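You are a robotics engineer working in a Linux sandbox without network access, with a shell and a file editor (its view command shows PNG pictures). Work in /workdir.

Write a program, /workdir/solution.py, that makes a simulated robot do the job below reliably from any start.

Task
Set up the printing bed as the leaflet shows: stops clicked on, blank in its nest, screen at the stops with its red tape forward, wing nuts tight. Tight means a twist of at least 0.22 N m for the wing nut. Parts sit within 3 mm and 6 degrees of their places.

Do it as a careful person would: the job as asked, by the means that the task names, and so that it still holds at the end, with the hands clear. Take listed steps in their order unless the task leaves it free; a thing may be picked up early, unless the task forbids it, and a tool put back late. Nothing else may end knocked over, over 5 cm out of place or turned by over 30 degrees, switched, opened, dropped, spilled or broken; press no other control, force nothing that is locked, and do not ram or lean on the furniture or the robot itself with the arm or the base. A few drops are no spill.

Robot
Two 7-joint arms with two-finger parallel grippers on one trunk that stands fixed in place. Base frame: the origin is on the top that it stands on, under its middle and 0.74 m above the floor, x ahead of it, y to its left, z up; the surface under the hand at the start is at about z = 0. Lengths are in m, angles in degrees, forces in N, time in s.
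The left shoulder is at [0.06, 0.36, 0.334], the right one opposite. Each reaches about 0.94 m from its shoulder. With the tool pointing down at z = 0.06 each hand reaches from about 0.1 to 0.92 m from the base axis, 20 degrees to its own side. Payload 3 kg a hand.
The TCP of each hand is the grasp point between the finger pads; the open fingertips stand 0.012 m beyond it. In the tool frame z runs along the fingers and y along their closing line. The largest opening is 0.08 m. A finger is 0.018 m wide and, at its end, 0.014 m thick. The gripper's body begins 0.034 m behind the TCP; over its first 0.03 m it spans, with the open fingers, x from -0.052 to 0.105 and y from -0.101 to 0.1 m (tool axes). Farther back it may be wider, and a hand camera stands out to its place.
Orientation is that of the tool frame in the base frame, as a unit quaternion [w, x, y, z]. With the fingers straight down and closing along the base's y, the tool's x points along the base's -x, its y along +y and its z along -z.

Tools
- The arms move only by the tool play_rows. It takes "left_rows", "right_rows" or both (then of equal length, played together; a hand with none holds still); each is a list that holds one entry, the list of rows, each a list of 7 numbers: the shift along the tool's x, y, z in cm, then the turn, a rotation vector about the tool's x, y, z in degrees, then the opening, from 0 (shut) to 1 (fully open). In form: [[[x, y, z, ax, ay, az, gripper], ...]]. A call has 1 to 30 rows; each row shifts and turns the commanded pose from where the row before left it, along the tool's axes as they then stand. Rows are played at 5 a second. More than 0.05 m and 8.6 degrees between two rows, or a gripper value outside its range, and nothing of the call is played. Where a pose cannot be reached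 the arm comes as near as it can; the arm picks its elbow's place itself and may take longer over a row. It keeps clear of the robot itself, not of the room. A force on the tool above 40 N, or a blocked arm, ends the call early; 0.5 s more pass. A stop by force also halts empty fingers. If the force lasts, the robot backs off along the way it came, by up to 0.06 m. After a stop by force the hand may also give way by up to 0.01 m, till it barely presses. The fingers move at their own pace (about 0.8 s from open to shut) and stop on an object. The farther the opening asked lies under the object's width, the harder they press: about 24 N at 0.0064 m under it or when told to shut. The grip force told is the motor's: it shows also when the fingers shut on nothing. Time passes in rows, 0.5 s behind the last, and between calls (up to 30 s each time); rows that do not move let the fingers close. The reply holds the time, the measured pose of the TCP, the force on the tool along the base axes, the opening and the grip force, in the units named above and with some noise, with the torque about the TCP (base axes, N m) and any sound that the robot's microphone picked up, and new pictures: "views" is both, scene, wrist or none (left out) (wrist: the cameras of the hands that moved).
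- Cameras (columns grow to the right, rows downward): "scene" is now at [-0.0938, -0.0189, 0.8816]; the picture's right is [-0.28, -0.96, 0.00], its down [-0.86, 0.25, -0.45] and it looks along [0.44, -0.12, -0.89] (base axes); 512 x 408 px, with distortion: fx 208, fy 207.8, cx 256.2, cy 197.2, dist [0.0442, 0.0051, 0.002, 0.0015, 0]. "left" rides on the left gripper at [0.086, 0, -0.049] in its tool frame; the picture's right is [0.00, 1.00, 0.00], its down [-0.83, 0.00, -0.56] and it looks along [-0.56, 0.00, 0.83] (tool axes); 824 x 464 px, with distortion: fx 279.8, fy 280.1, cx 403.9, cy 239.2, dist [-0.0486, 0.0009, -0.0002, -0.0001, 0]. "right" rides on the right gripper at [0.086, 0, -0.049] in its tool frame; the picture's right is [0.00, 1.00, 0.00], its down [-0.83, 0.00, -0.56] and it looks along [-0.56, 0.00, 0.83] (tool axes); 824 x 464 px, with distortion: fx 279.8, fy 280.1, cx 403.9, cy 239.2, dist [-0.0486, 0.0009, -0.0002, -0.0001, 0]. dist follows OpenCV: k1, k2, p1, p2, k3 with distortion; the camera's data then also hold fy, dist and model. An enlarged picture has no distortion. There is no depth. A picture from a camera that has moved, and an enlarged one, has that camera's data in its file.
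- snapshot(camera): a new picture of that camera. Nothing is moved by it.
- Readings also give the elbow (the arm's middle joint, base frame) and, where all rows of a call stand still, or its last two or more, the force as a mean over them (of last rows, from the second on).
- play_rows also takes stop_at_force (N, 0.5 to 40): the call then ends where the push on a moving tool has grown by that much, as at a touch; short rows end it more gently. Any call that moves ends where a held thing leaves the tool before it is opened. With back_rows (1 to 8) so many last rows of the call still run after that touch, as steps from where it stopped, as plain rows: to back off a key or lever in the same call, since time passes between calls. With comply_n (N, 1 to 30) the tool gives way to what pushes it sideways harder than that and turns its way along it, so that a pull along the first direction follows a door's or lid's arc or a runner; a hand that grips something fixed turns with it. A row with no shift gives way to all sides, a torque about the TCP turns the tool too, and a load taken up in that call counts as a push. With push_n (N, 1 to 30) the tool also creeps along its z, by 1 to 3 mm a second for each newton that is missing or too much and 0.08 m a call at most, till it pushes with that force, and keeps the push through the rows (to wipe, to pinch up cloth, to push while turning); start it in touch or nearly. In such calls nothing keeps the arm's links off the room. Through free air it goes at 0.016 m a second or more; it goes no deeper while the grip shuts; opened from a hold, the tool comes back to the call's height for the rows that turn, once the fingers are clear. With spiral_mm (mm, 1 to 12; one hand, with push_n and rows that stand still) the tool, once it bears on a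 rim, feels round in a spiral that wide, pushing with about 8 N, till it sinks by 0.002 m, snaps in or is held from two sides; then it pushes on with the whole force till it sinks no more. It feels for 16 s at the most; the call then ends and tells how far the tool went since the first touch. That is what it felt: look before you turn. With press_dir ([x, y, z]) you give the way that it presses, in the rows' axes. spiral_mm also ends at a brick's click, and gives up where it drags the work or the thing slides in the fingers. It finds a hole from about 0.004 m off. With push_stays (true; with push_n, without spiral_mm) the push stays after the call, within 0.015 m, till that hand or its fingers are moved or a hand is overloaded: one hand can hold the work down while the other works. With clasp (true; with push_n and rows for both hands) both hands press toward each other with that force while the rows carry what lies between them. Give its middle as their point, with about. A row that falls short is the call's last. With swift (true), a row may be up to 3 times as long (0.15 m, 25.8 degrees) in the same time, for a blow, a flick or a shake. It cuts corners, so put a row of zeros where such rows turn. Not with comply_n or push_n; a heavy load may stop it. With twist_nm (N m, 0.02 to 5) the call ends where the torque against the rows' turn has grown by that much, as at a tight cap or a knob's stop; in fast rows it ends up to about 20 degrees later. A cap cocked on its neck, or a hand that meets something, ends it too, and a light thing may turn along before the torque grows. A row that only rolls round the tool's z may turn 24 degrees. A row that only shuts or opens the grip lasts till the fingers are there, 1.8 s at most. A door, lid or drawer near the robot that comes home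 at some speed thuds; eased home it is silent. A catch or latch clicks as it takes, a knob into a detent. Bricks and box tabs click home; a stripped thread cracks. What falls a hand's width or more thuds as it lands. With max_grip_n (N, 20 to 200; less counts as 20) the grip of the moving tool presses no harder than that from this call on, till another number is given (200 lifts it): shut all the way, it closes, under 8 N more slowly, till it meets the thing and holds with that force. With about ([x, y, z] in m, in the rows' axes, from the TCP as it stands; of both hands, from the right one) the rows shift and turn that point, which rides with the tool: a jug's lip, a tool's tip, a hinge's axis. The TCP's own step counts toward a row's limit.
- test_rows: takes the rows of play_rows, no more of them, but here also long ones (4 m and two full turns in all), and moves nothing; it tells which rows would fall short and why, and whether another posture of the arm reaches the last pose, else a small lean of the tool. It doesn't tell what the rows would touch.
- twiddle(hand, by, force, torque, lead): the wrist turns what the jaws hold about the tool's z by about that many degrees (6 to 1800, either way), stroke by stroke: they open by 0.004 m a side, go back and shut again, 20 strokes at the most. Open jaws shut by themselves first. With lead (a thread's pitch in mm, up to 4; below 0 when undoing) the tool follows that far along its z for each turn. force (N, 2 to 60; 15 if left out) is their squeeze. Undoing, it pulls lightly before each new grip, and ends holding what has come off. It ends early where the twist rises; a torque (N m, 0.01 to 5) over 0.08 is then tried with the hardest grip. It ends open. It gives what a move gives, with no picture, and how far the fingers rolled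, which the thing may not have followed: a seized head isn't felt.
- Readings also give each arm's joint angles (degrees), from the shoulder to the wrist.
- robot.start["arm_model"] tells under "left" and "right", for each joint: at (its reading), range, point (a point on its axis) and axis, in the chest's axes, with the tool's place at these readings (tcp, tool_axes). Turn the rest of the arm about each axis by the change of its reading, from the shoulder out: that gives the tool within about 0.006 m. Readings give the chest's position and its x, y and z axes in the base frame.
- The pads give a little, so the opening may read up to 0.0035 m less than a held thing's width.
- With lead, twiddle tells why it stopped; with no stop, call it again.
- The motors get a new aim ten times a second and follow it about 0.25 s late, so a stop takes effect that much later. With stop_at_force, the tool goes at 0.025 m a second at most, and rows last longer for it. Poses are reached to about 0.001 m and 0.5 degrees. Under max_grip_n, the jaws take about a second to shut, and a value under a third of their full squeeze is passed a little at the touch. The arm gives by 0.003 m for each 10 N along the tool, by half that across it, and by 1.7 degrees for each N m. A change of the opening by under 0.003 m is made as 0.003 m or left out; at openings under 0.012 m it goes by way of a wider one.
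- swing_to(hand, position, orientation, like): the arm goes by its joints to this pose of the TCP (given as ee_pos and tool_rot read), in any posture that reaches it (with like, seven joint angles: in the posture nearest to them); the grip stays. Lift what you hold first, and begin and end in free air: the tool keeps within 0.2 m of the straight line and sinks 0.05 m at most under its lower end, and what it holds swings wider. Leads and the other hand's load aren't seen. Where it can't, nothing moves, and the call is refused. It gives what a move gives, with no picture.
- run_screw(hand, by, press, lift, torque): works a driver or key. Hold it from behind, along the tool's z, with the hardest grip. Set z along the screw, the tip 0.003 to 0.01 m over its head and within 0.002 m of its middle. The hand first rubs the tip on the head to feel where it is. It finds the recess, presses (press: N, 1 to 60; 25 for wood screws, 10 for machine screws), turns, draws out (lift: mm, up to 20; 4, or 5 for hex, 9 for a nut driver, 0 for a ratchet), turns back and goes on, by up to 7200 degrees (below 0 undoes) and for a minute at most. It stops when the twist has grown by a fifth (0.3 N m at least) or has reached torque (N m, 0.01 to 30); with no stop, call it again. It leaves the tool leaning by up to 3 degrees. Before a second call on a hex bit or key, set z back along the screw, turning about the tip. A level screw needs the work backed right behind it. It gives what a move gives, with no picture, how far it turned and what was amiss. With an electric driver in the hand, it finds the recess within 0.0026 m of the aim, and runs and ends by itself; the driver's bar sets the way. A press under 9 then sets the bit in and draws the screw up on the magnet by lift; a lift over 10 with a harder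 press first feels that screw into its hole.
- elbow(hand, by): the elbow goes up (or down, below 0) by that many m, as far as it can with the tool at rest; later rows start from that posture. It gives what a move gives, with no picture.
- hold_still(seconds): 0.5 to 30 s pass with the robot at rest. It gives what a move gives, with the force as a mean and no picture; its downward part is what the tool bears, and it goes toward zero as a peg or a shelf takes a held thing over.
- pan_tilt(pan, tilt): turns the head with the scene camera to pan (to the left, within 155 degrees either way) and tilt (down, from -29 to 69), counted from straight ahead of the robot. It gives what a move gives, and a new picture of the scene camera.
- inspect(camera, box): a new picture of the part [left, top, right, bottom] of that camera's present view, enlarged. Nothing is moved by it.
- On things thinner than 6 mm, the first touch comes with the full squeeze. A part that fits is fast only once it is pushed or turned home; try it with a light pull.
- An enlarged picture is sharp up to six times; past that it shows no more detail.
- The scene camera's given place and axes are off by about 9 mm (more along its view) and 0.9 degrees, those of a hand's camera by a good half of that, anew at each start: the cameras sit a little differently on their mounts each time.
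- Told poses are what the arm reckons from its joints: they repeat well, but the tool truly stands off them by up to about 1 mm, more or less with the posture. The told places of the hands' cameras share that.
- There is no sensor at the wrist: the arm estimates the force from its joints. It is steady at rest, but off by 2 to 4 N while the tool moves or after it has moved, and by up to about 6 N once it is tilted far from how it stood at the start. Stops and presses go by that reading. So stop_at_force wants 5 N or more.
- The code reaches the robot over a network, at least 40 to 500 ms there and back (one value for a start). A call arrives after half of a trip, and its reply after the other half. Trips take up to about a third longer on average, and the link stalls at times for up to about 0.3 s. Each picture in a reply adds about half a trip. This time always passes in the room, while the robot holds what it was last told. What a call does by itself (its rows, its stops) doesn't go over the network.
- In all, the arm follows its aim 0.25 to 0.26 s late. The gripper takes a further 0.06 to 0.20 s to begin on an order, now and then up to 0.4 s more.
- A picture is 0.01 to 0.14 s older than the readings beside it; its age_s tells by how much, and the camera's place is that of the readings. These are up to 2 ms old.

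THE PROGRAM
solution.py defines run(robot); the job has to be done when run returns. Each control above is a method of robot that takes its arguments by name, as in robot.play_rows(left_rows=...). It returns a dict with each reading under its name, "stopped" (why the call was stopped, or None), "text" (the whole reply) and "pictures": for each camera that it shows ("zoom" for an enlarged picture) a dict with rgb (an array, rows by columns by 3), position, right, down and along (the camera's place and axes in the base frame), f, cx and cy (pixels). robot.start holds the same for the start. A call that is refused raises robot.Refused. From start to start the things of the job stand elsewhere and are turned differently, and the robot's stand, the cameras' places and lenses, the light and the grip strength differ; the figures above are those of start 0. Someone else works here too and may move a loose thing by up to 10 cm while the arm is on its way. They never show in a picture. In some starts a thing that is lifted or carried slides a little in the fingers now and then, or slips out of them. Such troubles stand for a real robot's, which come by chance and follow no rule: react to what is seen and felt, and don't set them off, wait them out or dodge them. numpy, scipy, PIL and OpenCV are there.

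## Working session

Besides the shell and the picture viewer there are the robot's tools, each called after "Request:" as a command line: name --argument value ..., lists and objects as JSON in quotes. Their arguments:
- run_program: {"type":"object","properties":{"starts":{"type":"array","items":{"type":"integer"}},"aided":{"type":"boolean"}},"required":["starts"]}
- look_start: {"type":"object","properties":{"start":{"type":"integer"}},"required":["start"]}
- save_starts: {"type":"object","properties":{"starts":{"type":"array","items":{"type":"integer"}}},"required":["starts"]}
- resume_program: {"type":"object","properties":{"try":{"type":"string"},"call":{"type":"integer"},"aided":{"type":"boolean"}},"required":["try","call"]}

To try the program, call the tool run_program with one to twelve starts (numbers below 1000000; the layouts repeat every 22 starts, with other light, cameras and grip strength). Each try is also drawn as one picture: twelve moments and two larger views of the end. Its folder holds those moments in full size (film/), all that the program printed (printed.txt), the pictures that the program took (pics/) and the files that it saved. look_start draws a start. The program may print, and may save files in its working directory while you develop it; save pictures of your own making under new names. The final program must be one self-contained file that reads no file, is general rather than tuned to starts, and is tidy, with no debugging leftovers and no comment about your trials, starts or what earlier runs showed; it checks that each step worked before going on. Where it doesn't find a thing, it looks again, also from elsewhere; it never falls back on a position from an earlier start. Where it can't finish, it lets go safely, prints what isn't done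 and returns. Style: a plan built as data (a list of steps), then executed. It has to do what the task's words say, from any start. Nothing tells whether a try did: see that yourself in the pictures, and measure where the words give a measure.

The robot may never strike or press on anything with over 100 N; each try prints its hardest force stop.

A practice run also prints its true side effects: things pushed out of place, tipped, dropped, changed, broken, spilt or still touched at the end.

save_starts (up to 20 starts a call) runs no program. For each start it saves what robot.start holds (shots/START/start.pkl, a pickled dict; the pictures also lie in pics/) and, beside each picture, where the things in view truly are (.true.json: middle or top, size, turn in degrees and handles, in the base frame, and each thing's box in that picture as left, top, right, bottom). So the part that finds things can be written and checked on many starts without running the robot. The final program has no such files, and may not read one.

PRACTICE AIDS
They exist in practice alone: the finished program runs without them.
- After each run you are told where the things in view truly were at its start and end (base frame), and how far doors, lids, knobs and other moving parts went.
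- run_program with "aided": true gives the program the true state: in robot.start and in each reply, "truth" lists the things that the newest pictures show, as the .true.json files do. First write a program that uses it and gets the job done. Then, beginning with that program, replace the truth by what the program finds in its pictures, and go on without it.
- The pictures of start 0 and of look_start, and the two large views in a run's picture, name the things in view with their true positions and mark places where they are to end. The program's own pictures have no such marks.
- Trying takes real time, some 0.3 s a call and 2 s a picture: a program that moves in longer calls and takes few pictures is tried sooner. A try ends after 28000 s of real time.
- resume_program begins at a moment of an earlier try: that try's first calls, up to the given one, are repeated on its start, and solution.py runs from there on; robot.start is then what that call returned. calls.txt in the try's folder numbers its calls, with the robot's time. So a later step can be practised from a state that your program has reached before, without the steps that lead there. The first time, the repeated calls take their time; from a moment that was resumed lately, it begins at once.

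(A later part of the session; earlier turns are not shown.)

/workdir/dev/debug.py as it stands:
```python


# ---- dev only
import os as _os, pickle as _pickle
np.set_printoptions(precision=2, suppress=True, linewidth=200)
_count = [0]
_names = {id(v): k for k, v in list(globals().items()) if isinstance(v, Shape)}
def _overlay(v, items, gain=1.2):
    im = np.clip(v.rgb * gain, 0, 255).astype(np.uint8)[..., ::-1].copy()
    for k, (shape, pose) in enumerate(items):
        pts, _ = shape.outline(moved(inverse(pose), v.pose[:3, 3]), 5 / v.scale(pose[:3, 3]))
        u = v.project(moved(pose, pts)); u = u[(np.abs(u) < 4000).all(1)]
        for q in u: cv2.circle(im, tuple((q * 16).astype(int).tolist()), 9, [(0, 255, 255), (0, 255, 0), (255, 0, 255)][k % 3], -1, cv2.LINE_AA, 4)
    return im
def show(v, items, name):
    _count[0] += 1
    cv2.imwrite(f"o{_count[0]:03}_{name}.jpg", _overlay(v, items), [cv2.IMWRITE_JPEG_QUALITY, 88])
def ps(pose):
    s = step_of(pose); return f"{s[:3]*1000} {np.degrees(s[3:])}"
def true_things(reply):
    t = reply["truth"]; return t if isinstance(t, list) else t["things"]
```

```bash
cd /workdir && ls runs | tail -30 && wc -l src/*.py && cat build.sh dbuild.sh
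```

```text
039_start72
039_start73
039_start74
039_start75
039_start76
040_start66
041_start77
041_start78
041_start79
041_start80
041_start81
041_start82
041_start83
041_start84
041_start85
041_start86
041_start87
041_start88
042_start100
042_start103
042_start89
042_start90
042_start91
042_start92
042_start93
042_start94
042_start95
042_start96
042_start97
042_start98
   179 src/10_geometry.py
    54 src/20_parts.py
   188 src/25_kinds.py
    38 src/27_steps.py
   122 src/30_view.py
    54 src/35_fit.py
   213 src/36_find.py
   259 src/40_arm.py
   136 src/50_plan.py
   258 src/60_crew.py
   298 src/70_hands.py
   283 src/80_job.py
    15 src/90_main.py
  2097 total
#!/bin/bash
cd /workdir
if [ -z "$1" ]; then cat src/*.py > solution.py; else cat src/[0-8]*.py "$@" > solution.py; fi
python3 -m py_compile solution.py
#!/bin/bash
cd /workdir; cat src/*.py dev/debug.py dev/trace.py "$@" > solution.py; python3 -m py_compile solution.py
```

```bash
cd /workdir && cat runs/042_start96/printed.txt | head -60; echo ------; cat runs/042_start91/printed.txt | head -40
```

```text
blank: the right hand has lost its hold
blank: the right hand has lost its hold
blank: the left hand has lost its hold
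blank: the left hand has lost its hold
blank: the fingers met something on the way to the blank
blank: the blank lies otherwise than it seemed
blank: the blank lies otherwise than it seemed
blank: the blank lies otherwise than it seemed
blank: the blank lies otherwise than it seemed
blank: the blank lies otherwise than it seemed
blank: the blank is not where it was
blank: the blank cannot be seated as it is held
blank: the left hand has lost its hold
END real 2513
------
side stop: the stop is not where it was
first front stop: the right hand has lost its hold
second front stop: the stop lies otherwise than it seemed
second front stop: the stop lies otherwise than it seemed
second front stop: the stop lies otherwise than it seemed
second front stop: the stop is not where it was
second front stop: the stop sits on its pin but does not click, so it is to be turned over
second front stop: the stop lies otherwise than it seemed
blank: the right hand has lost its hold
blank: the blank sits badly in the fingers
screen: the screen is not where it was
second wing nut: the wing nut is not where it was
second wing nut: the right hand has lost its hold
END real 2676
```

```bash
cd /workdir && cat src/10_geometry.py src/20_parts.py src/25_kinds.py src/27_steps.py
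```

```text
"""Sets up the printing bed: three stops, the blank, the screen, two straps and two wing nuts.

The hand cameras find each part by its colour and fix its pose by fitting its known shape to the edges in the picture.
PLAN lists the steps. For each one a hand takes a part (setting it down once more if it lies badly for its seat),
lines it up over the seat by sight, leads it in by feel and finishes the step: a stop is pressed till it clicks, a
wing nut is turned till it is tight, and any other part is checked by sight. After a setback the step starts afresh
from what is then seen.
"""
import contextlib
import functools
import itertools
import operator
from typing import NamedTuple

import cv2
import numpy as np
from scipy import ndimage
from scipy.spatial import ConvexHull
from scipy.spatial.transform import Rotation

MM = 0.001
X, Y, Z = np.eye(3)


# ---------------------------------------------------------------- poses and solids

def shift(x=0.0, y=0.0, z=0.0):
    pose = np.eye(4)
    pose[:3, 3] = x, y, z
    return pose


def turn(axis, degrees):
    pose = np.eye(4)
    pose[:3, :3] = Rotation.from_rotvec(np.radians(degrees) * np.asarray(axis)).as_matrix()
    return pose


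def nudge(step):
    """The pose made of a shift (m) and a rotation vector (rad)."""
    pose = shift(*step[:3])
    pose[:3, :3] = Rotation.from_rotvec(step[3:]).as_matrix()
    return pose


def step_of(pose):
    return np.r_[pose[:3, 3], Rotation.from_matrix(pose[:3, :3]).as_rotvec()]


def inverse(pose):
    return np.linalg.inv(pose)


def moved(pose, points):
    return np.asarray(points, float) @ pose[:3, :3].T + pose[:3, 3]


def flat(x, y, yaw, z=0.0):
    return shift(x, y, z) @ turn(Z, yaw)


def yaw_of(pose):
    return float(np.degrees(np.arctan2(-pose[0, 1], pose[1, 1])))


def apart(a, b):
    """Distance (m) and angle (degrees) between two poses."""
    step = step_of(inverse(a) @ b)
    return np.linalg.norm(step[:3]), np.degrees(np.linalg.norm(step[3:]))


def angle_between(a, b):
    return float(np.degrees(np.arccos(np.clip(np.dot(a, b), -1, 1))))


def tool_at(point, yaw, pitch=0.0):
    """Fingers down; a positive pitch leans the hand so that its camera rises."""
    return flat(point[0], point[1], yaw, point[2]) @ turn(Y, 180 + pitch)


def raised(pose, height):
    return shift(z=height) @ pose


class Solid:
    """A convex body, given by its corners in mm. Of a plain one only the outline shows."""

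    def __init__(self, corners, plain=False):
        points = np.asarray(corners, float) * MM
        hull = ConvexHull(points)
        self.corners = points[hull.vertices]
        self.planes = np.unique(hull.equations.round(7), axis=0)
        edges = []
        for face, (triangle, others) in enumerate(zip(hull.simplices, hull.neighbors)):
            for k, other in enumerate(others):
                first, second = hull.equations[face, :3], hull.equations[other, :3]
                if face < other and first @ second < 0.9999:
                    edges.append([*points[np.delete(triangle, k)], first, second])
        self.edges = np.array(edges)
        self.creases = ((self.edges[:, 2] * self.edges[:, 3]).sum(1) < 0.8) & (not plain)

    def hides(self, points, eye):
        start = points @ self.planes[:, :3].T + self.planes[:, 3] + 0.03 * MM
        rate = (eye - points) @ self.planes[:, :3].T
        cut = -start / np.where(np.abs(rate) < 1e-12, 1e-12, rate)
        enter = np.where(rate <= -1e-12, cut, 0).max(1)
        leave = np.where(rate > -1e-12, cut, 1).min(1)
        return np.maximum(enter, 0) < np.minimum(leave, 1)


def box(x0, x1, y0, y1, z0, z1, plain=False):
    return Solid(list(itertools.product((x0, x1), (y0, y1), (z0, z1))), plain)


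def circle(x, y, z, radius, sides=32):
    a = np.arange(sides) * 2 * np.pi / sides
    return np.c_[x + radius * np.cos(a), y + radius * np.sin(a), np.full(sides, z)]


def post(x, y, radius, z0, z1, chamfer=0.0):
    rings = [(z0, radius), (z1 - chamfer, radius), (z1, radius - chamfer)]
    return Solid(np.vstack([circle(x, y, z, r) for z, r in rings]), plain=chamfer > 0)


def oblong(x0, x1, y0, y1, z):
    return [(x0, y0, z), (x1, y0, z), (x1, y1, z), (x0, y1, z)]


def rim(corners, normal):
    """Edges of a closed line (mm) that is drawn on a face with this normal."""
    points = np.asarray(corners, float) * MM
    normals = np.tile(np.asarray(normal, float), (len(points), 1))
    return np.stack([points, np.roll(points, 1, 0), normals, normals], 1)


class Shape:
    """Convex solids and lines on their faces."""

    def __init__(self, solids, rims=()):
        self.solids, self.rims = list(solids), list(rims)
        self.corners = np.vstack([s.corners for s in solids])
        self.edges = np.concatenate([s.edges for s in solids] + list(rims))
        self.drawn = np.concatenate([s.creases for s in solids] + [np.ones(len(r), bool) for r in rims])

    def joined(self, other, pose):
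        """This shape with another one on it."""
        solids = [Solid(moved(pose, s.corners) / MM, not s.creases.any()) for s in other.solids]
        rims = [np.concatenate([moved(pose, r[:, :2]), r[:, 2:] @ pose[:3, :3].T], 1) for r in other.rims]
        return Shape(self.solids + solids, self.rims + rims)

    def marked(self, line):
        """This shape with nothing drawn but the given line."""
        shape = Shape(self.solids, [line])
        shape.edges, shape.drawn = line, np.ones(len(line), bool)
        return shape

    def hides(self, points, eye):
        return np.any([s.hides(points, eye) for s in self.solids], 0)

    def holds(self, points, depth):
        """Which points lie this deep within it."""
        return np.any([(points @ s.planes[:, :3].T + s.planes[:, 3]).max(1) < -depth for s in self.solids], 0)

    def outline(self, eye, spacing):
        """Points on the edges that show from the eye, and the edges' directions there."""
        start, end, first, second = self.edges.transpose(1, 0, 2)
        front = ((eye - start) * first).sum(1) > 0, ((eye - start) * second).sum(1) > 0
        seen = (front[0] != front[1]) | (front[0] & self.drawn)
        if not seen.any():
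            return np.zeros((0, 3)), np.zeros((0, 3))
        start, along = start[seen], (end - start)[seen]
        length = np.linalg.norm(along, axis=1)
        ends = np.cumsum(length)
        marks = np.arange(spacing / 2, ends[-1], spacing)
        edge = np.searchsorted(ends, marks)
        share = 1 - (ends[edge] - marks) / length[edge]
        points = start[edge] + along[edge] * share[:, None]
        free = ~self.hides(points, eye)
        return points[free], (along / length[:, None])[edge][free]


# ---------------------------------------------------------------- the parts (mm)
# The bed's frame: origin on the bench under the nest's middle, the rail toward +y.

PLATE, PADS, RAIL, PIN_TOP, STUD_TOP = 21.0, 27.8, 47.0, 35.0, 74.0
PINS = [(-104.6, 0.0), (-60.0, -74.6), (60.0, -74.6)]
STUDS = [(-60.0, 78.1), (60.0, 78.1)]
HEEL, BLOCK = 21.0, 12.0
SIDES = (-1, 1)

BED = Shape(
    [box(-138.9, 138.9, -92.4, 115.7, 0, PLATE, plain=True), box(-109.8, 109.8, 66, 110.7, PLATE, RAIL - 0.4)]
    + [box(a * 60.85, a * 63.8, -31.3, 31.3, PLATE, PLATE + 2.45, plain=True) for a in SIDES]
    + [box(a * 20.1, a * 60.85, b * 28.3, b * 31.3, PLATE, PLATE + 2.45, plain=True) for a in SIDES for b in SIDES]
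    + [box(a * 79.2, a * 92.8, b * 49.2, b * 62.8, PLATE, PADS - 0.2, plain=True) for a in SIDES for b in SIDES]
    + [post(x, y, 3, PLATE, PIN_TOP - 0.5, chamfer=1) for x, y in PINS]
    + [post(x, y, 3, RAIL, STUD_TOP - 0.8, chamfer=1) for x, y in STUDS]
    + [post(x, y + HEEL, 3, RAIL, RAIL + 10.5, chamfer=1) for x, y in STUDS])

STOP = Shape([post(0, 0, 9, -10, 10)], [rim(circle(0, 0, 10 * a, 3.2), a * Z) for a in SIDES])

BLANK = Shape([box(-59.9, 59.9, -27.4, 27.4, -2.4, 2.4)])

WOOD = Shape([box(-50, 50, -22, 22, -BLOCK, 0)])
PATCH = Shape([box(-20, 20, -20, 20, 0, 22)])

TAPE = np.array(list(itertools.product(range(-21, 22, 3), (-61, -56, -51), [10]))) * MM
SCREEN = Shape([box(-95, 95, a * 47, a * 65, -10, 10) for a in SIDES]
               + [box(a * 77, a * 95, -47, 47, -10, 10) for a in SIDES]
               + [box(-80, 80, -50, 50, -9.9, -9.2, plain=True)],
               [rim(oblong(-69, 69, -38.5, 38.5, -9.2), Z), rim(oblong(-25, 25, -64, -48, 10), Z)[::2]])

HEEL_HOLE = rim(circle(0, HEEL, 5, 3.5), Z)
STRAP = Shape([Solid(np.vstack([circle(9 * a, 27 * b, 5 * c, 3, 16)
                                for a in SIDES for b in SIDES for c in SIDES]), plain=True)],
              [rim(circle(0, 0, 5, 3.5), Z), HEEL_HOLE])
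STRAP_HEEL = STRAP.marked(HEEL_HOLE)

# A wing nut's frame: origin in the middle of its seat, z up the bore, the wings along y.
WING = [(6.5, 2.1), (17.6, 8.4), (17.6, 17.8), (16.8, 19.7), (14.8, 20.6), (10.9, 20.6), (6.8, 11.6)]
NUT = Shape([post(0, 0, 7.5, 0, 12)]
            + [Solid([(1.9 * b, a * y, z) for y, z in WING for b in SIDES]) for a in SIDES],
            [rim(circle(0, 0, 12, 3.4), Z), rim(circle(0, 0, 0, 3.4), -Z)])


def hand_shape(opening):
    """Fingers, body, side box and camera in the tool frame, for an opening in m."""
    gap = opening / MM / 2
    fingers = [box(-9, 9, a * gap, a * (gap + 14), -9, 12) for a in SIDES]
    knuckles = [box(-10, 10, a * (gap + 8), a * (gap + 25), -34, -9) for a in SIDES]
    return Shape(fingers + knuckles + [
        box(-20, 20, -101, 101, -60, -34), box(-28, 28, -104, 104, -110, -60),
        box(-52, -25, -22, 22, -85, -46), box(80, 106, -16, 16, -85, -50), box(25, 113, -16, 16, -105, -63)])


# ---------------------------------------------------------------- how the parts lie, look and are held

def at(x, y, z):
    return shift(x * MM, y * MM, z * MM)


class Grasp(NamedTuple):
    """The tool's pose over a resting part, the width held, the opening on the way there, the pitch to set it down at.

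    Its use is to "fit" the part to the bed, to "right" it, to "tip" it onto its side or to "shunt" it elsewhere.
    Before the jaws shut the hand sinks on by `dip`, so that the fingertips touch the support.
    With a `roll` the part is set down leaning toward one finger, so that it tips over that way.
    """
    tool: np.ndarray
    width: float
    gape: float
    use: str
    pitch: float
    cost: float
    dip: float
    roll: float


def pinches(x, y, tips, yaws, pitches, width, spare, use, flip=0, cost=0.0, back=0, roll=0):
    """Grasps whose lowest finger corner stands `tips` mm high, over the point x, y or `back` mm short of it.

    With `tips` at 0 they feel for the support. The hand's pitch changes by `flip` before the part is set down.
    """
    grasps, (tips, dip) = [], (tips, 0) if tips else (1.5, 2.5)
    for yaw, pitch in itertools.product(yaws, pitches):
        sine, cosine = np.sin(np.radians(pitch)), np.cos(np.radians(pitch))
        ahead = (12 * sine - 9 * np.sign(pitch) * cosine) * min(1.0, abs(pitch) / 45) + back * np.sign(pitch)
        centre = np.array([ahead, 0, tips + 12 * cosine + 9 * abs(sine)]) * MM
        tool = at(x, y, 0) @ turn(Z, yaw) @ tool_at(centre, 0, pitch)
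        grasps.append(Grasp(tool, width * MM, (width + spare) * MM, use, pitch + flip,
                            cost + abs(pitch) / 30, dip * MM, roll))
    return grasps


def resting(shape, pose):
    """The pose, shifted so that the shape stands on the level with its middle over the origin."""
    corners = moved(pose, shape.corners)
    low, high = corners.min(0), corners.max(0)
    return shift(*-(low + high)[:2] / 2, -low[2]) @ pose


class Lie(NamedTuple):
    """A way to rest: the part's pose on its support, the turn after which it looks the same, its grasps."""
    pose: np.ndarray
    period: float
    grasps: list


class Kind(NamedTuple):
    """`patch` is where its colour shows from above: half length, half width and height in mm.

    Its edges have to show with the quality `sure`.
    """
    name: str
    number: int
    shape: Shape
    colour: str
    patch: tuple
    sure: float
    lies: list

    @property
    def hops(self):
        """Shifts and turns to fit it from, for a fit can catch on edges that run beside the right ones."""
        steps = [step for step in (-18, -9, 9, 18) if abs(step) < max(self.patch[:2]) / 2]
        turns = [turn(Z, yaw) for yaw in (-18, -9, 9, 18) if self is NUTS]
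        return [np.eye(4), *turns, *(at(step, 0, 0) for step in steps), *(at(0, step, 0) for step in steps)]


ROUND = range(0, 360, 30)

BEDS = Kind("bed", 1, BED, "plate", (139, 104, 21), 0.35, [Lie(np.eye(4), 360, [])])

STANDING_STOP_SHUNTS = (pinches(0, 0, 3, ROUND, (0, -29, 45), 18, 20, "shunt")
                        + pinches(0, 0, 2, ROUND, [52], 18, 20, "shunt", cost=3, back=4))
LYING_STOP_SHUNTS = (pinches(0, 0, 2, (0, 90, 180, 270), (0, -29, 45), 19, 20, "shunt")
                     + pinches(0, 0, 2, ROUND, (-29, 52), 26, 20, "shunt", cost=5, back=2))

STOPS = Kind("stop", 3, STOP, "orange", (9, 9, 12), 0.55, [
    Lie(at(0, 0, 10), 0, pinches(0, 0, 7.5, ROUND, [0], 18, 20, "fit")
        + pinches(0, 0, 6, ROUND, (-20, 22), 18, 20, "fit", cost=0.5) + STANDING_STOP_SHUNTS),
    Lie(at(0, 0, 8.3) @ turn(Y, 90), 180,
        pinches(0, 0, 1.5, (0, 180), [45], 18, 20, "right", flip=-73)
        + pinches(0, 0, 1.5, (0, 180), [-28], 18, 20, "right", flip=73) + LYING_STOP_SHUNTS)])

# A stop looks the same from both ends, but clicks only one way up. These lies are known, never seen.
STOP_ON_HEAD = Lie(at(0, 0, 10) @ turn(Y, 180), 0,
                   pinches(0, 0, 2, ROUND, [45], 18, 20, "tip", flip=-73)
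                   + pinches(0, 0, 2, ROUND, [-28], 18, 20, "tip", flip=73) + STANDING_STOP_SHUNTS)
STOP_ON_SIDE = Lie(at(0, 0, 8.3) @ turn(Y, 90), 360,
                   pinches(0, 0, 1.5, [0], [45], 18, 20, "right", flip=-73)
                   + pinches(0, 0, 1.5, [180], [-28], 18, 20, "right", flip=73) + LYING_STOP_SHUNTS)

BLANKS = Kind("blank", 1, BLANK, "white", (60, 27.5, 5), 0.55, [
    Lie(at(0, 0, 2.5), 180, pinches(0, 0, 1, (0, 180), [0], 55, 22, "fit")
        + pinches(0, 0, 0.5, (0, 180), (-15, 20), 55, 22, "fit", cost=2)
        + [grasp for x in (0, -24, 24, -48, 48) for spare, cost in ((22, abs(x) / 8), (9, abs(x) / 8 + 2))
           for grasp in pinches(x, 0, 0.5, (0, 180), (0, -20, 20, 40), 55, spare, "shunt", cost=cost)]),
    Lie(at(0, 0, 27.4) @ turn(X, 90), 180,
        [grasp for x in (0, -30, 30)
         for grasp in pinches(x, 0, 36, (0, 180), (0, -20, 25), 5, 30, "right", cost=abs(x) / 10, roll=25)])])

SCREENS = Kind("screen", 1, SCREEN, "blue", (69, 38.5, 1), 0.5, [
    Lie(at(0, 0, 10), 180, pinches(0, -56, 3.5, (0, 180), (0, 15, 30), 18, 22, "fit")
        + pinches(0, -56, 3.5, (0, 180), [-15], 18, 22, "fit", cost=3)
        + [grasp for x, y in itertools.product((0, -30, 30), (-56, 56))
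           for grasp in pinches(x, y, 3.5, (0, 180), (0, 25), 18, 22, "shunt", cost=abs(x) / 4)])])

STRAPS = Kind("strap", 2, STRAP, "black", (12, 30, 8), 0.5, [
    Lie(at(0, 0, 5), 180, pinches(0, 0, 2, (90, 270), (0, -15, 15, 30), 24, 22, "fit")
        + pinches(0, 0, 1.5, (90, 270), (0, -29, 45), 24, 22, "shunt")
        + pinches(0, 0, 2, (0, 180), (0, -29, 45), 60, 18, "shunt")),
    Lie(at(0, 0, 12) @ turn(Y, 90), 180,
        pinches(0, 0, 4, (0, 180), [40], 60, 18, "right", flip=-68)
        + pinches(0, 0, 4, (0, 180), [-25], 60, 18, "right", flip=68)
        + pinches(0, 0, 8, (90, 270), (0, -29, 45), 10, 20, "shunt")
        + pinches(0, 0, 4, (0, 180), [0], 60, 18, "shunt"))])

# Along a nut's axis the hand has to lean, for an upright finger would wedge between the wings.
NUT_SHUNTS = (pinches(2.5, 0, 0, (0, 180), (0, -15, 15, -29, 30, 45), 36, 20, "shunt")
              + pinches(-2, 0, 0, (90, 270), (-29, 30, 45), 20, 22, "shunt", cost=2.5)
              + pinches(0, 0, 0, (0, 90, 180, 270), [52], 36, 20, "shunt", cost=3)
              + pinches(0, 0, 0, range(15, 360, 30), (-29, 52), 36, 20, "shunt", cost=5.5)
              + pinches(0, 0, 0, ROUND, (-29, 52), 36, 20, "shunt", cost=5.5)
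              + pinches(0, 0, 0, ROUND, [52], 36, 20, "shunt", cost=10, back=4))
LYING_NUT_GRASPS = (pinches(2.5, 0, 0, [0], [45], 36, 20, "right", flip=-72)
                    + pinches(2.5, 0, 0, [0], [38], 36, 20, "right", flip=-65)
                    + pinches(2.5, 0, 0, [180], [-27], 36, 20, "right", flip=70, cost=0.5) + NUT_SHUNTS)

NUTS = Kind("wing nut", 2, NUT, "metal", (12, 12, 9), 0.4, [
    Lie(np.eye(4), 180, pinches(0, 0, 3.5, (90, 270), [0], 15, 22, "fit")
        + pinches(0, 0, 2, (90, 270), (0, -29, 20, 45), 15, 22, "shunt")
        + pinches(0, 0, 4, (0, 180), (0, -29, 45), 36, 20, "shunt", cost=4)),
    *(Lie(resting(NUT, turn(Y, 90) @ turn(Z, roll)), 360, LYING_NUT_GRASPS) for roll in (0, -16, 16)),
    Lie(resting(NUT, turn(Y, 122)), 360,
        pinches(3.5, 0, 0, [0], (10, 25, 45), 36, 20, "right", flip=-38)
        + pinches(3.5, 0, 0, [180], (-25, -10, 5), 36, 20, "right", flip=38) + NUT_SHUNTS),
    Lie(resting(NUT, turn(Y, 180)), 180,
        pinches(0, 0, 0, (0, 180), [45], 36, 20, "right", flip=-73)
        + pinches(0, 0, 0, (0, 180), [-28], 36, 20, "right", flip=73) + NUT_SHUNTS)])

PARTS = (SCREENS, BLANKS, STRAPS, STOPS, NUTS)


class Thing:
    """A part that rests somewhere; `frame` stands under it, and is level unless the part leans on something."""

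    def __init__(self, kind, lie, frame, quality=0.0):
        self.kind, self.lie, self.frame, self.quality = kind, lie, frame, quality
        self.pose = frame @ lie.pose
        self.corners = moved(self.pose, kind.shape.corners)
        self.base = flat(*frame[:2, 3], yaw_of(frame), self.corners[:, 2].min())

    def is_on_bed(self):
        return self.base[2, 3] > (PLATE - 2) * MM

    def grasps(self):
        """Its lie's grasps; where it leans, also the same ones with an upright hand, low enough for both its sides."""
        grasps = list(self.lie.grasps)
        if angle_between(self.frame[:3, 2], Z) > 4:
            upright = np.eye(4)
            upright[:3, :3] = self.frame[:3, :3].T @ self.base[:3, :3]
            for grasp in self.lie.grasps:
                pivot = shift(*moved(grasp.tool, 6 * MM * Z))
                sag = abs((self.frame @ grasp.tool)[2, 1]) * grasp.width / 2 * (grasp.width > 40 * MM)
                tool = pivot @ upright @ shift(z=-sag) @ inverse(pivot) @ grasp.tool
                use = "shunt" if grasp.use == "fit" else grasp.use
                grasps.append(grasp._replace(tool=tool, use=use, cost=grasp.cost + 1))
        return grasps

    def snatches(self):
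        """For a tight corner: pinches from every side and off its middle, with the jaws barely wider than it."""
        grasps = []
        for yaw, aside in itertools.product(range(0, 360, 15), (0, -6, 6, -12, 12, -22, 22)):
            corners = moved(inverse(self.base @ turn(Z, yaw)), self.corners) / MM
            low, high = corners.min(0), corners.max(0)
            x, y, _ = moved(turn(Z, yaw), (low + high) / 2 + aside * X)
            if (high - low)[1] < 70 and abs(aside) < (high - low)[0] / 2:
                pitches = (-25, 35, 52) if self.kind is NUTS and (high - low)[1] < 30 else (0, -25, 35, 52)
                grasps += pinches(x, y, 0, [yaw], pitches, (high - low)[1], 8, "shunt", cost=abs(aside))
        return [grasp._replace(tool=inverse(self.frame) @ self.base @ grasp.tool) for grasp in grasps]


# ---------------------------------------------------------------- the plan

class Step(NamedTuple):
    """A part and its seat on the bed.

    `way_in` leads from where the part is lined up down into the seat, in mm from the seat.
    It counts as in when it has come within `slack` mm; the jaws then open to `release` mm.
    `turns` are the turns about its axis that leave it as good, and `finish` is what ends the step.
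    """
    name: str
    kind: Kind
    seat: np.ndarray
    way_in: list
    slack: float
    release: float
    turns: tuple = (0,)
    finish: str = "confirm"


ONTO_PIN = [(0, 0, 18), (0, 0, 15.5), (0, 0, 2.5)]
INTO_NEST = [(0, 0, 8), (0, 0, 4), (0, 0, -0.5)]
UP_TO_STOPS = [(1.5, -2, 24), (1.5, -2, 16), (1.5, 0.7, 15.5), (1.5, 0.7, 8), (0.8, 0.2, 1), (0, 0, -1)]
OVER_STUD = [(0, 0, 32), (0, 0, 28), (0, 0, -0.5)]
ONTO_THREAD = [(0, 0, 22), (0, 0, 18), (0, 0, 7)]

PLAN = [
    Step("side stop", STOPS, at(*PINS[0], PLATE + 10), ONTO_PIN, 8, 34, ROUND, "click"),
    Step("first front stop", STOPS, at(*PINS[1], PLATE + 10), ONTO_PIN, 8, 34, ROUND, "click"),
    Step("second front stop", STOPS, at(*PINS[2], PLATE + 10), ONTO_PIN, 8, 34, ROUND, "click"),
    Step("blank", BLANKS, at(0, 0, PLATE + 2.5), INTO_NEST, 1.7, 68, (0, 180)),
    Step("screen", SCREENS, at(0, 0, PADS + 10), UP_TO_STOPS, 2.5, 34),
    Step("first strap", STRAPS, at(*STUDS[0], RAIL + 5.5), OVER_STUD, 4, 40),
    Step("second strap", STRAPS, at(*STUDS[1], RAIL + 5.5), OVER_STUD, 4, 40),
    Step("first wing nut", NUTS, at(*STUDS[0], RAIL + 10.7), ONTO_THREAD, 10.5, 48, ROUND, "screw_down"),
    Step("second wing nut", NUTS, at(*STUDS[1], RAIL + 10.7), ONTO_THREAD, 10.5, 48, ROUND, "screw_down"),
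]
```

```bash
cd /workdir && cat src/30_view.py src/35_fit.py src/36_find.py
```

```text
# ---------------------------------------------------------------- pictures and edge fitting

def told_pose(picture):
    u, _, v = np.linalg.svd(np.c_[picture["right"], picture["down"], picture["along"]])
    pose = shift(*picture["position"])
    pose[:3, :3] = u @ v
    return pose


class View:
    """A picture with its camera. `fix` is the camera's true seat in its told frame."""

    def __init__(self, picture, fix=np.eye(4), blockers=()):
        self.rgb = cv2.GaussianBlur(np.asarray(picture["rgb"], np.float32), (0, 0), 0.8)
        self.size = np.array(self.rgb.shape[1::-1])
        self.told, self.fix = told_pose(picture), fix
        self.focal = np.array([picture["f"], picture.get("fy", picture["f"])])
        self.centre = np.array([picture["cx"], picture["cy"]]) - 0.5
        self.bend = np.asarray(picture.get("dist", np.zeros(5)), float)
        self.blockers = list(blockers)

    @property
    def pose(self):
        return self.told @ self.fix

    def pixels(self, local):
        """Pixels of points in the camera's frame; far off for what it cannot see."""
        depth = np.maximum(local[..., 2], 1e-6)
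        x, y = local[..., 0] / depth, local[..., 1] / depth
        r2 = np.minimum(x * x + y * y, 5.0)
        k1, k2, p1, p2, k3 = self.bend
        gain = 1 + r2 * (k1 + r2 * (k2 + r2 * k3))
        bent = np.stack([x * gain + 2 * p1 * x * y + p2 * (r2 + 2 * x * x),
                         y * gain + 2 * p2 * x * y + p1 * (r2 + 2 * y * y)], -1)
        return np.where(r2[..., None] < 5.0, bent * self.focal + self.centre, -1e4)

    def project(self, points):
        return self.pixels(moved(inverse(self.pose), points))

    def inside(self, pixels, margin=2):
        return ((pixels >= margin) & (pixels <= self.size - 1 - margin)).all(-1)

    def blocked(self, points, bodies):
        hidden = np.zeros(len(points), bool)
        for shape, pose in bodies:
            back = inverse(pose)
            hidden |= shape.hides(moved(back, points), moved(back, self.pose[:3, 3]))
        return hidden

    def colours(self, pixels):
        grid = pixels.reshape(len(pixels), -1, 2).astype(np.float32)
        taken = cv2.remap(self.rgb, grid, None, cv2.INTER_LINEAR, borderMode=cv2.BORDER_REPLICATE)
        return taken.reshape(*pixels.shape[:-1], 3)

    def scale(self, points):
        """Pixels per metre at these points."""
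        return self.focal[0] / np.maximum(moved(inverse(self.pose), points)[..., 2], 0.03)


class Edges:
    """Where a shape's edges should show in a view, and where they do show."""

    STEP = 0.5

    def __init__(self, view, shape, pose, reach, others=()):
        self.view = view
        scale = view.scale(pose[:3, 3])
        self.grain = max(1.0, scale * 0.2 * MM)
        points, along = shape.outline(moved(inverse(pose), view.pose[:3, 3]), 4 / scale)
        pixels = view.project(moved(pose, points))
        nearness = np.maximum(view.scale(moved(pose, points)) / scale, 1)
        reach = np.clip(reach * scale * nearness, 2.0, 40.0)[:, None]
        keep = view.inside(pixels, reach + 2)
        keep[keep] = ~view.blocked(moved(pose, points[keep]), view.blockers)
        self.possible = keep.sum()
        keep[keep] = ~view.blocked(moved(pose, points[keep]), others)
        self.points, self.nearness, pixels = points[keep], nearness[keep], pixels[keep]
        tangent = view.project(moved(pose, self.points + along[keep] * 1e-4)) - pixels
        tangent /= np.linalg.norm(tangent, axis=1, keepdims=True) + 1e-12
        self.normal = tangent[:, ::-1] * [1, -1]
        self.found, self.strength, self.off = pixels, np.zeros(len(pixels)), np.zeros(len(pixels))
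        if len(pixels):
            self.search(pixels, tangent, reach[keep])

    def search(self, pixels, tangent, reach):
        span = np.arange(-reach.max() - 1.5, reach.max() + 1.51, self.STEP)
        line = pixels[:, None] + span[:, None] * self.normal[:, None]
        profile = sum(self.view.colours(line + k * tangent[:, None]) for k in (-1.5, 0, 1.5)) / 3
        slope = np.linalg.norm(profile[:, 4:] - profile[:, :-4], axis=2)
        level = profile.mean((1, 2))[:, None] + 30
        slope, span = slope / level, span[2:-2]
        peak = (slope[:, 1:-1] >= np.maximum(slope[:, :-2], slope[:, 2:])) & (np.abs(span[1:-1]) < reach + 0.1)
        merit = peak * np.sqrt(slope[:, 1:-1]) * np.exp(-0.5 * (span[1:-1] / (0.7 * reach)) ** 2)
        best, row = merit.argmax(1) + 1, np.arange(len(pixels))
        before, top, after = slope[row, best - 1], slope[row, best], slope[row, best + 1]
        fine = np.clip(0.5 * (before - after) / (before - 2 * top + after - 1e-9), -0.5, 0.5)
        self.off = span[best] + fine * self.STEP
        self.found = pixels + self.off[:, None] * self.normal
        self.strength = np.clip((top - 0.04) / 0.16, 0, 1) * (merit.max(1) > 0)

    def misses(self, pose, fix=None):
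        camera = self.view.pose if fix is None else self.view.told @ fix
        pixels = self.view.pixels(moved(inverse(camera) @ pose, self.points))
        return ((pixels - self.found) * self.normal).sum(1)


def robust_step(misses, strength, start, spread, width):
    """Least squares that ignores outliers and keeps each unknown within about its spread."""
    free = np.flatnonzero(spread > 0)
    values = start.copy()
    base = misses(values)
    probes = np.eye(len(values))[free] * 1e-5
    slopes = np.stack([(misses(values + p) - base) / 1e-5 for p in probes], 1)
    step = np.zeros(len(free))
    for loosen in (3, 2, 1, 1, 1):
        weight = strength / (1 + ((base + slopes @ step) / (width * loosen)) ** 2) ** 2 / 4
        normal = slopes.T @ (slopes * weight[:, None]) + np.diag(spread[free] ** -2.0)
        step = -np.linalg.solve(normal, slopes.T @ (weight * base) + start[free] / spread[free] ** 2)
    values[free] += step
    return values


ON_BENCH = np.array([0.02, 0.02, 0, 0, 0, 0.5])


class Fit:
    """A shape's pose, drawn to the edges in some views. It may move about `frame` by `spread`.

    `quality` tells how well its edges show, and `bared` the share of them that the others leave in sight.
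    """

    def __init__(self, views, shape, pose, spread=ON_BENCH, reaches=(5, 3, 1.5, 0.8), frame=None, others=()):
        frame = shift(*pose[:3, 3]) if frame is None else frame
        within, values = inverse(frame) @ pose, np.zeros(6)
        self.pose, self.quality, self.bared = pose, 0.0, 0.0
        for reach in reaches:
            edges = [Edges(view, shape, self.pose, reach * MM, others) for view in views]
            strength = np.concatenate([e.strength for e in edges])
            if len(strength) < 8:
                return

            def misses(step):
                return np.concatenate([e.misses(frame @ nudge(step) @ within) / e.grain for e in edges])

            width = max(0.8, 0.6 * reach) * np.concatenate([e.nearness for e in edges])
            values = robust_step(misses, strength, values, spread, width)
            self.pose = frame @ nudge(values) @ within
        self.bared = len(strength) / sum(e.possible for e in edges)
        self.quality = float(np.mean(strength * np.exp(-0.5 * (misses(values) / 0.8) ** 2)))


def calibrate(views, bed, doubt):
    """The bed's pose and the camera's true seat that together explain views from several sides, and how well."""
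    spread = np.r_[doubt, doubt, 0.0003, 0.002, 0.002, 5 * doubt, [0.005] * 3, [0.012] * 3]

    def descend(values):
        for reach in (8, 6, 4, 2.5, 1.5, 1, 1):
            for view in views:
                view.fix = nudge(values[6:])
            edges = [Edges(view, BED, bed @ nudge(values[:6]), reach * MM) for view in views]

            def misses(step):
                return np.concatenate([e.misses(bed @ nudge(step[:6]), nudge(step[6:])) for e in edges])

            strength = np.concatenate([e.strength for e in edges])
            values = robust_step(misses, strength, values, spread, max(0.7, 0.6 * reach))
        return float(np.mean(strength * np.exp(-0.5 * (misses(values) / 0.8) ** 2))), values

    best = descend(np.zeros(12))
    for values in np.random.default_rng(0).normal(0, 1, (16, 12)) * np.minimum(spread, 0.03) * 0.5:
        if best[0] < 0.66:
            best = max(best, descend(values + best[1]), key=operator.itemgetter(0))
    quality, values = max(best, descend(best[1]), key=operator.itemgetter(0))
    return bed @ nudge(values[:6]), nudge(values[6:]), quality


# ---------------------------------------------------------------- finding things by their colour

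CELL = 2 * MM
QUALITY = operator.attrgetter("quality")
SURE = 0.4


def ramp(values, low, high):
    return np.clip((values - low) / (high - low), 0, 1)


def tones(rgb):
    """Warmth, greenness and lightness, as logarithms."""
    red, green, blue = np.moveaxis(np.log(rgb + 8), -1, 0)
    return np.stack([(red - blue) / 2, green - (red + blue) / 2, green], -1)


def bench_tone(view):
    pixels = tones(view.rgb[::4, ::4]).reshape(-1, 3)
    warmth = np.percentile(pixels[:, 0], 80)
    return np.median(pixels[np.abs(pixels[:, 0] - warmth) < 0.09], 0)


def evidence(colour, tone):
    """How well tones, taken against the bench's, suit a colour."""
    warm, green, light = np.moveaxis(tone, -1, 0)
    grey = ramp(warm, -0.1, -0.2) * ramp(warm, -0.54, -0.44)
    return {
        "plate": lambda: grey * ramp(green, 0.015, 0.045) * ramp(light, -0.6, -0.3),
        "blue": lambda: ramp(warm, -0.42, -0.54),
        "white": lambda: grey * ramp(light, 0.25, 0.5) * ramp(green, 0.07, 0.04),
        "black": lambda: grey * ramp(light, 0.1, -0.15) * ramp(green, 0.06, 0.03),
        "orange": lambda: ramp(warm, 0.05, 0.13) * ramp(green, -0.25, -0.15),
        "metal": lambda: ramp(warm, -0.06, -0.16) * ramp(warm, -0.5, -0.42) * ramp(np.abs(green), 0.06, 0.035),
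        "bench": lambda: ramp(np.abs(warm), 0.11, 0.07) * ramp(np.abs(green), 0.07, 0.045),
    }[colour]()


def ground(area, cell, z):
    """A level grid of points (x by y by 3) over the area x0, x1, y0, y1."""
    x, y = np.meshgrid(np.arange(*area[:2], cell), np.arange(*area[2:], cell), indexing="ij")
    return np.stack([x, y, np.full_like(x, z)], -1)


def covered(view, bodies, margin):
    """The part of the picture that these bodies take up."""
    mask = np.zeros(view.rgb.shape[:2], np.uint8)
    for shape, pose in bodies:
        for solid in shape.solids:
            pixels = view.project(moved(pose, solid.corners))
            pixels = pixels[(np.abs(pixels) < 5000).all(1)]
            if len(pixels) > 2:
                cv2.fillConvexPoly(mask, cv2.convexHull(pixels.round().astype(np.int32)), 1)
    return cv2.dilate(mask, np.ones((2 * margin + 1,) * 2, np.uint8))


def from_above(view, points, known):
    """The tones at the points, taken against the bench's, and which points show beside the known bodies."""
    pixels = view.project(points)
    shown = view.inside(pixels)
    column, row = np.where(shown[..., None], pixels, 0).round().astype(int).transpose(2, 0, 1)
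    shown &= covered(view, [*view.blockers, *known], 4)[row, column] == 0
    return tones(view.colours(pixels)) - bench_tone(view), shown


def stencil(kind, yaw):
    """Weights over the kind's patch of colour and over a band round it."""
    length, width = np.array(kind.patch[:2]) * MM
    reach = np.ceil((np.hypot(length, width) + 20 * MM) / CELL) * CELL
    points = moved(turn(Z, -yaw), ground((-reach, reach + CELL / 2) * 2, CELL, 0))
    x, y = points[..., 0], points[..., 1]
    beyond = np.hypot(x, y) - length if length == width else np.maximum(np.abs(x) - length, np.abs(y) - width)
    inner, outer = beyond < 0, (beyond > 9 * MM) & (beyond < 18 * MM)
    if kind is BEDS:
        rail = (np.abs(x) < 105 * MM) & (np.abs(y - 76 * MM) < 18 * MM)
        inner, outer = inner & ~rail & ((np.abs(x) > 105 * MM) | (y < 40 * MM)), outer | rail
    return np.float32(inner / inner.sum()), np.float32(outer / outer.sum())


def sightings(view, kind, area, least, known=()):
    """Places in the area, best first, where the view shows a patch like this kind's: score, point, yaw."""
    points = ground(area, CELL, kind.patch[2] * MM)
    tone, shown = from_above(view, points, known)
    shade = np.float32(evidence(kind.colour, tone) * shown)
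    stray = np.float32(shade + 0.35 * (1 - ramp(tone[..., 0], -0.15, -0.08) * shown))
    step = 360 if kind.patch[0] == kind.patch[1] else 7.5 if kind.patch[0] > 50 else 15
    yaws = np.arange(0, kind.lies[0].period or 360, step)
    scores = np.array([cv2.filter2D(shade, -1, inner) - cv2.filter2D(stray, -1, outer)
                       for inner, outer in (stencil(kind, yaw) for yaw in yaws)])
    best, found = ndimage.gaussian_filter(scores.max(0), 0.7), []
    while best.max() > least and len(found) < 8:
        place = np.unravel_index(best.argmax(), best.shape)
        found.append((best[place], points[place], yaws[scores[:, place[0], place[1]].argmax()]))
        best[np.linalg.norm(points - points[place], axis=2) < (min(kind.patch[:2]) + 12) * MM] = -1
    return found


def settle(views, thing, reaches, others=(), give=0.0):
    """The thing, drawn to its edges while it stays on its support, or seems to within about `give`."""
    spread = np.array([0.02, 0.02, give, 0, 0, 0.5 if thing.lie.period else 0])
    fit = Fit(views, thing.kind.shape, thing.pose, spread, reaches, thing.base, others)
    sunk = (thing.pose - fit.pose)[2, 3]
    quality = fit.quality * min(1, fit.bared / 0.7) * ramp(abs(sunk), 4 * MM, 2 * MM)
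    return Thing(thing.kind, thing.lie, raised(fit.pose, sunk) @ inverse(thing.lie.pose), quality)


def as_known(found, known):
    """A thing as it was found; a stop that rests much as it did keeps what was known about its ends."""
    if known.lie is STOP_ON_HEAD or known.lie is STOP_ON_SIDE:
        for yaw in (0, 180):
            twin = Thing(known.kind, known.lie, found.frame @ turn(Z, yaw), found.quality)
            axis = twin.pose[:3, 2]
            if abs(axis @ found.pose[:3, 2]) > 0.9 and axis @ known.pose[:3, 2] > 0.5:
                return twin
    return found


def leaning(view, thing, tilt, reaches, others):
    """The thing, tilted and drawn to its edges, with its lowest corner kept on the support."""
    shape, middle = thing.kind.shape, shift(*thing.corners.mean(0)) @ turn(Z, yaw_of(thing.frame))
    spread = np.array([0.02, 0.02, 0.005, 0.3, 0.3, 0.5])
    pose = Fit([view], shape, middle @ tilt @ inverse(middle) @ thing.pose, spread, reaches, middle, others).pose
    corners = moved(pose, shape.corners)
    low = corners[corners[:, 2].argmin()]
    sight = low - view.pose[:3, 3]
    pose = shift(*sight * (thing.base[2, 3] - low[2]) / sight[2]) @ pose
    rests = [(lie, pose @ turn(Z, yaw) @ inverse(lie.pose)) for lie in thing.kind.lies for yaw in (0, 180)]
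    lie, frame = max(rests, key=lambda rest: rest[1][2, 2])
    return settle([view], Thing(thing.kind, lie, frame), (1.5, 0.8), others)


def leeway(thing, others):
    """For points all over the thing, how far off the nearest of the other bodies stands up."""
    points = moved(thing.pose, skin(thing.kind.shape.solids, 8 * MM))
    points[:, 2] = np.maximum(points[:, 2], thing.base[2, 3] + 1.5 * MM)
    room = Room(list(others))
    tops = room.halves[:, 2] - room.backs[:, 2, 3]
    return room.to_boxes(points, tops > thing.base[2, 3] + 1 * MM).min(1, initial=1.0)


def marking(view, thing, others):
    """How well the mark shows that tells a thing from its half-turned twin: the heel hole, or the red of the tape."""
    if thing.kind is STRAPS:
        return Fit([view], STRAP_HEEL, thing.pose, np.full(6, 1e-4), (0.6,), others=others).quality
    points = moved(thing.pose, TAPE)
    pixels = view.project(points)
    shown = view.inside(pixels) & ~view.blocked(points, [*view.blockers, *others])
    return float(np.sum(-0.15 - tones(view.colours(pixels))[shown, 1]) / (shown.sum() + 3))


def oriented(view, thing, others=()):
    """Of a thing and its half-turned twin, the one whose mark shows."""
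    if thing.kind is not STRAPS and thing.kind is not SCREENS:
        return thing
    twin = Thing(thing.kind, thing.lie, thing.frame @ turn(Z, 180), thing.quality)
    return max(thing, twin, key=lambda guess: marking(view, guess, others))


def recognise(view, kind, frames, others=()):
    """The best way in which a thing of this kind, resting at about one of the frames, explains the view."""
    guesses = []
    for frame, lie in itertools.product(frames, kind.lies):
        sight, height = (frame - view.pose)[:3, 3], moved(lie.pose, kind.shape.corners)[:, 2].max()
        foot = shift(*sight[:2] / sight[2] * max(0, height - 0.03)) @ frame  # a tall thing shows beyond its foot
        yaws = range(0, lie.period or 1, 30) if kind.patch[0] == kind.patch[1] else [0]
        guesses += [Thing(kind, lie, foot @ turn(Z, yaw)) for yaw in yaws]
    size = max(kind.patch[:2]) / 10
    rough, fine = (4 + size, 3 + size / 2, 2.5), (3, 2, 1.2, 0.8)
    guesses = sorted((settle([view], guess, rough, others) for guess in guesses), key=QUALITY)[-4:]
    guesses = [settle([view], guess, fine, others) for guess in guesses]
    best = max(guesses, key=QUALITY)
    hopped = [settle([view], Thing(kind, best.lie, best.frame @ hop), (5, *fine), others) for hop in kind.hops[1:]]
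    best = max([best, *hopped], key=QUALITY)
    if best.quality < kind.sure + 0.15 and leeway(best, others).min() < 12 * MM:
        tilts = [turn(axis, degrees) for axis in (X, Y) for degrees in (-28, -12, 12, 28)]
        rivals = (leaning(view, guess, tilt, rough + fine, others) for guess in guesses for tilt in tilts)
        rivals = [rival for rival in rivals if rival.quality > best.quality + 0.08]
        best = max([best, *(rival for rival in rivals if leeway(rival, others).min() < 3 * MM)], key=QUALITY)
    return oriented(view, best, others)


class Land:
    """The bench as the views show it: its walls, and a bound on the height of whatever else stands on it."""

    AREA, CELL = (-0.2, 1.1, -1.2, 1.4), 0.01

    def __init__(self, views, known):
        points = ground(self.AREA, self.CELL, 0)
        bare = seen = np.zeros(points.shape[:2], bool)
        for view in views:
            tone, shown = from_above(view, points, known)
            bare, seen = bare | shown & (evidence("bench", tone) > 0.3), seen | shown
        square = np.ones((3, 3), bool)
        bare = ndimage.binary_opening(ndimage.binary_closing(bare), square)
        labels, _ = ndimage.label(bare | ~seen & ndimage.binary_fill_holes(seen))
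        bare &= labels == np.bincount(labels[bare]).argmax()
        x, y = points[bare].T[:2] / MM
        (right, left), front = np.percentile(y, [0.1, 99.9]), x.max()
        self.walls = Shape([box(-300, 1500, left, left + 500, 0, 1500), box(-300, 1500, right - 500, right, 0, 1500),
                            box(front, front + 500, -1500, 1500, 0, 1500)])
        taken = ndimage.binary_opening(seen & ~bare & (points[..., 0] > 0.25), square)
        broad = ndimage.binary_opening(taken, np.ones((12, 12), bool))
        broad = ndimage.binary_dilation(ndimage.binary_dilation(broad, square, 4, taken), square[:1])
        sloping = np.minimum(2 * self.CELL * np.cumsum(np.maximum.accumulate(broad, 0), 0), 0.28)
        height = np.maximum(0.03 * (taken & ~ndimage.binary_dilation(broad, square)), sloping)
        levels = np.arange(0, 0.46, self.CELL)
        self.field = self.CELL * (ndimage.distance_transform_edt(levels >= height[..., None]) - 0.7)

    def gaps(self, points):
        cells = (points - [*self.AREA[::2], 0]) / self.CELL
        return ndimage.map_coordinates(self.field, np.moveaxis(cells, -1, 0), order=1, mode="nearest")
```

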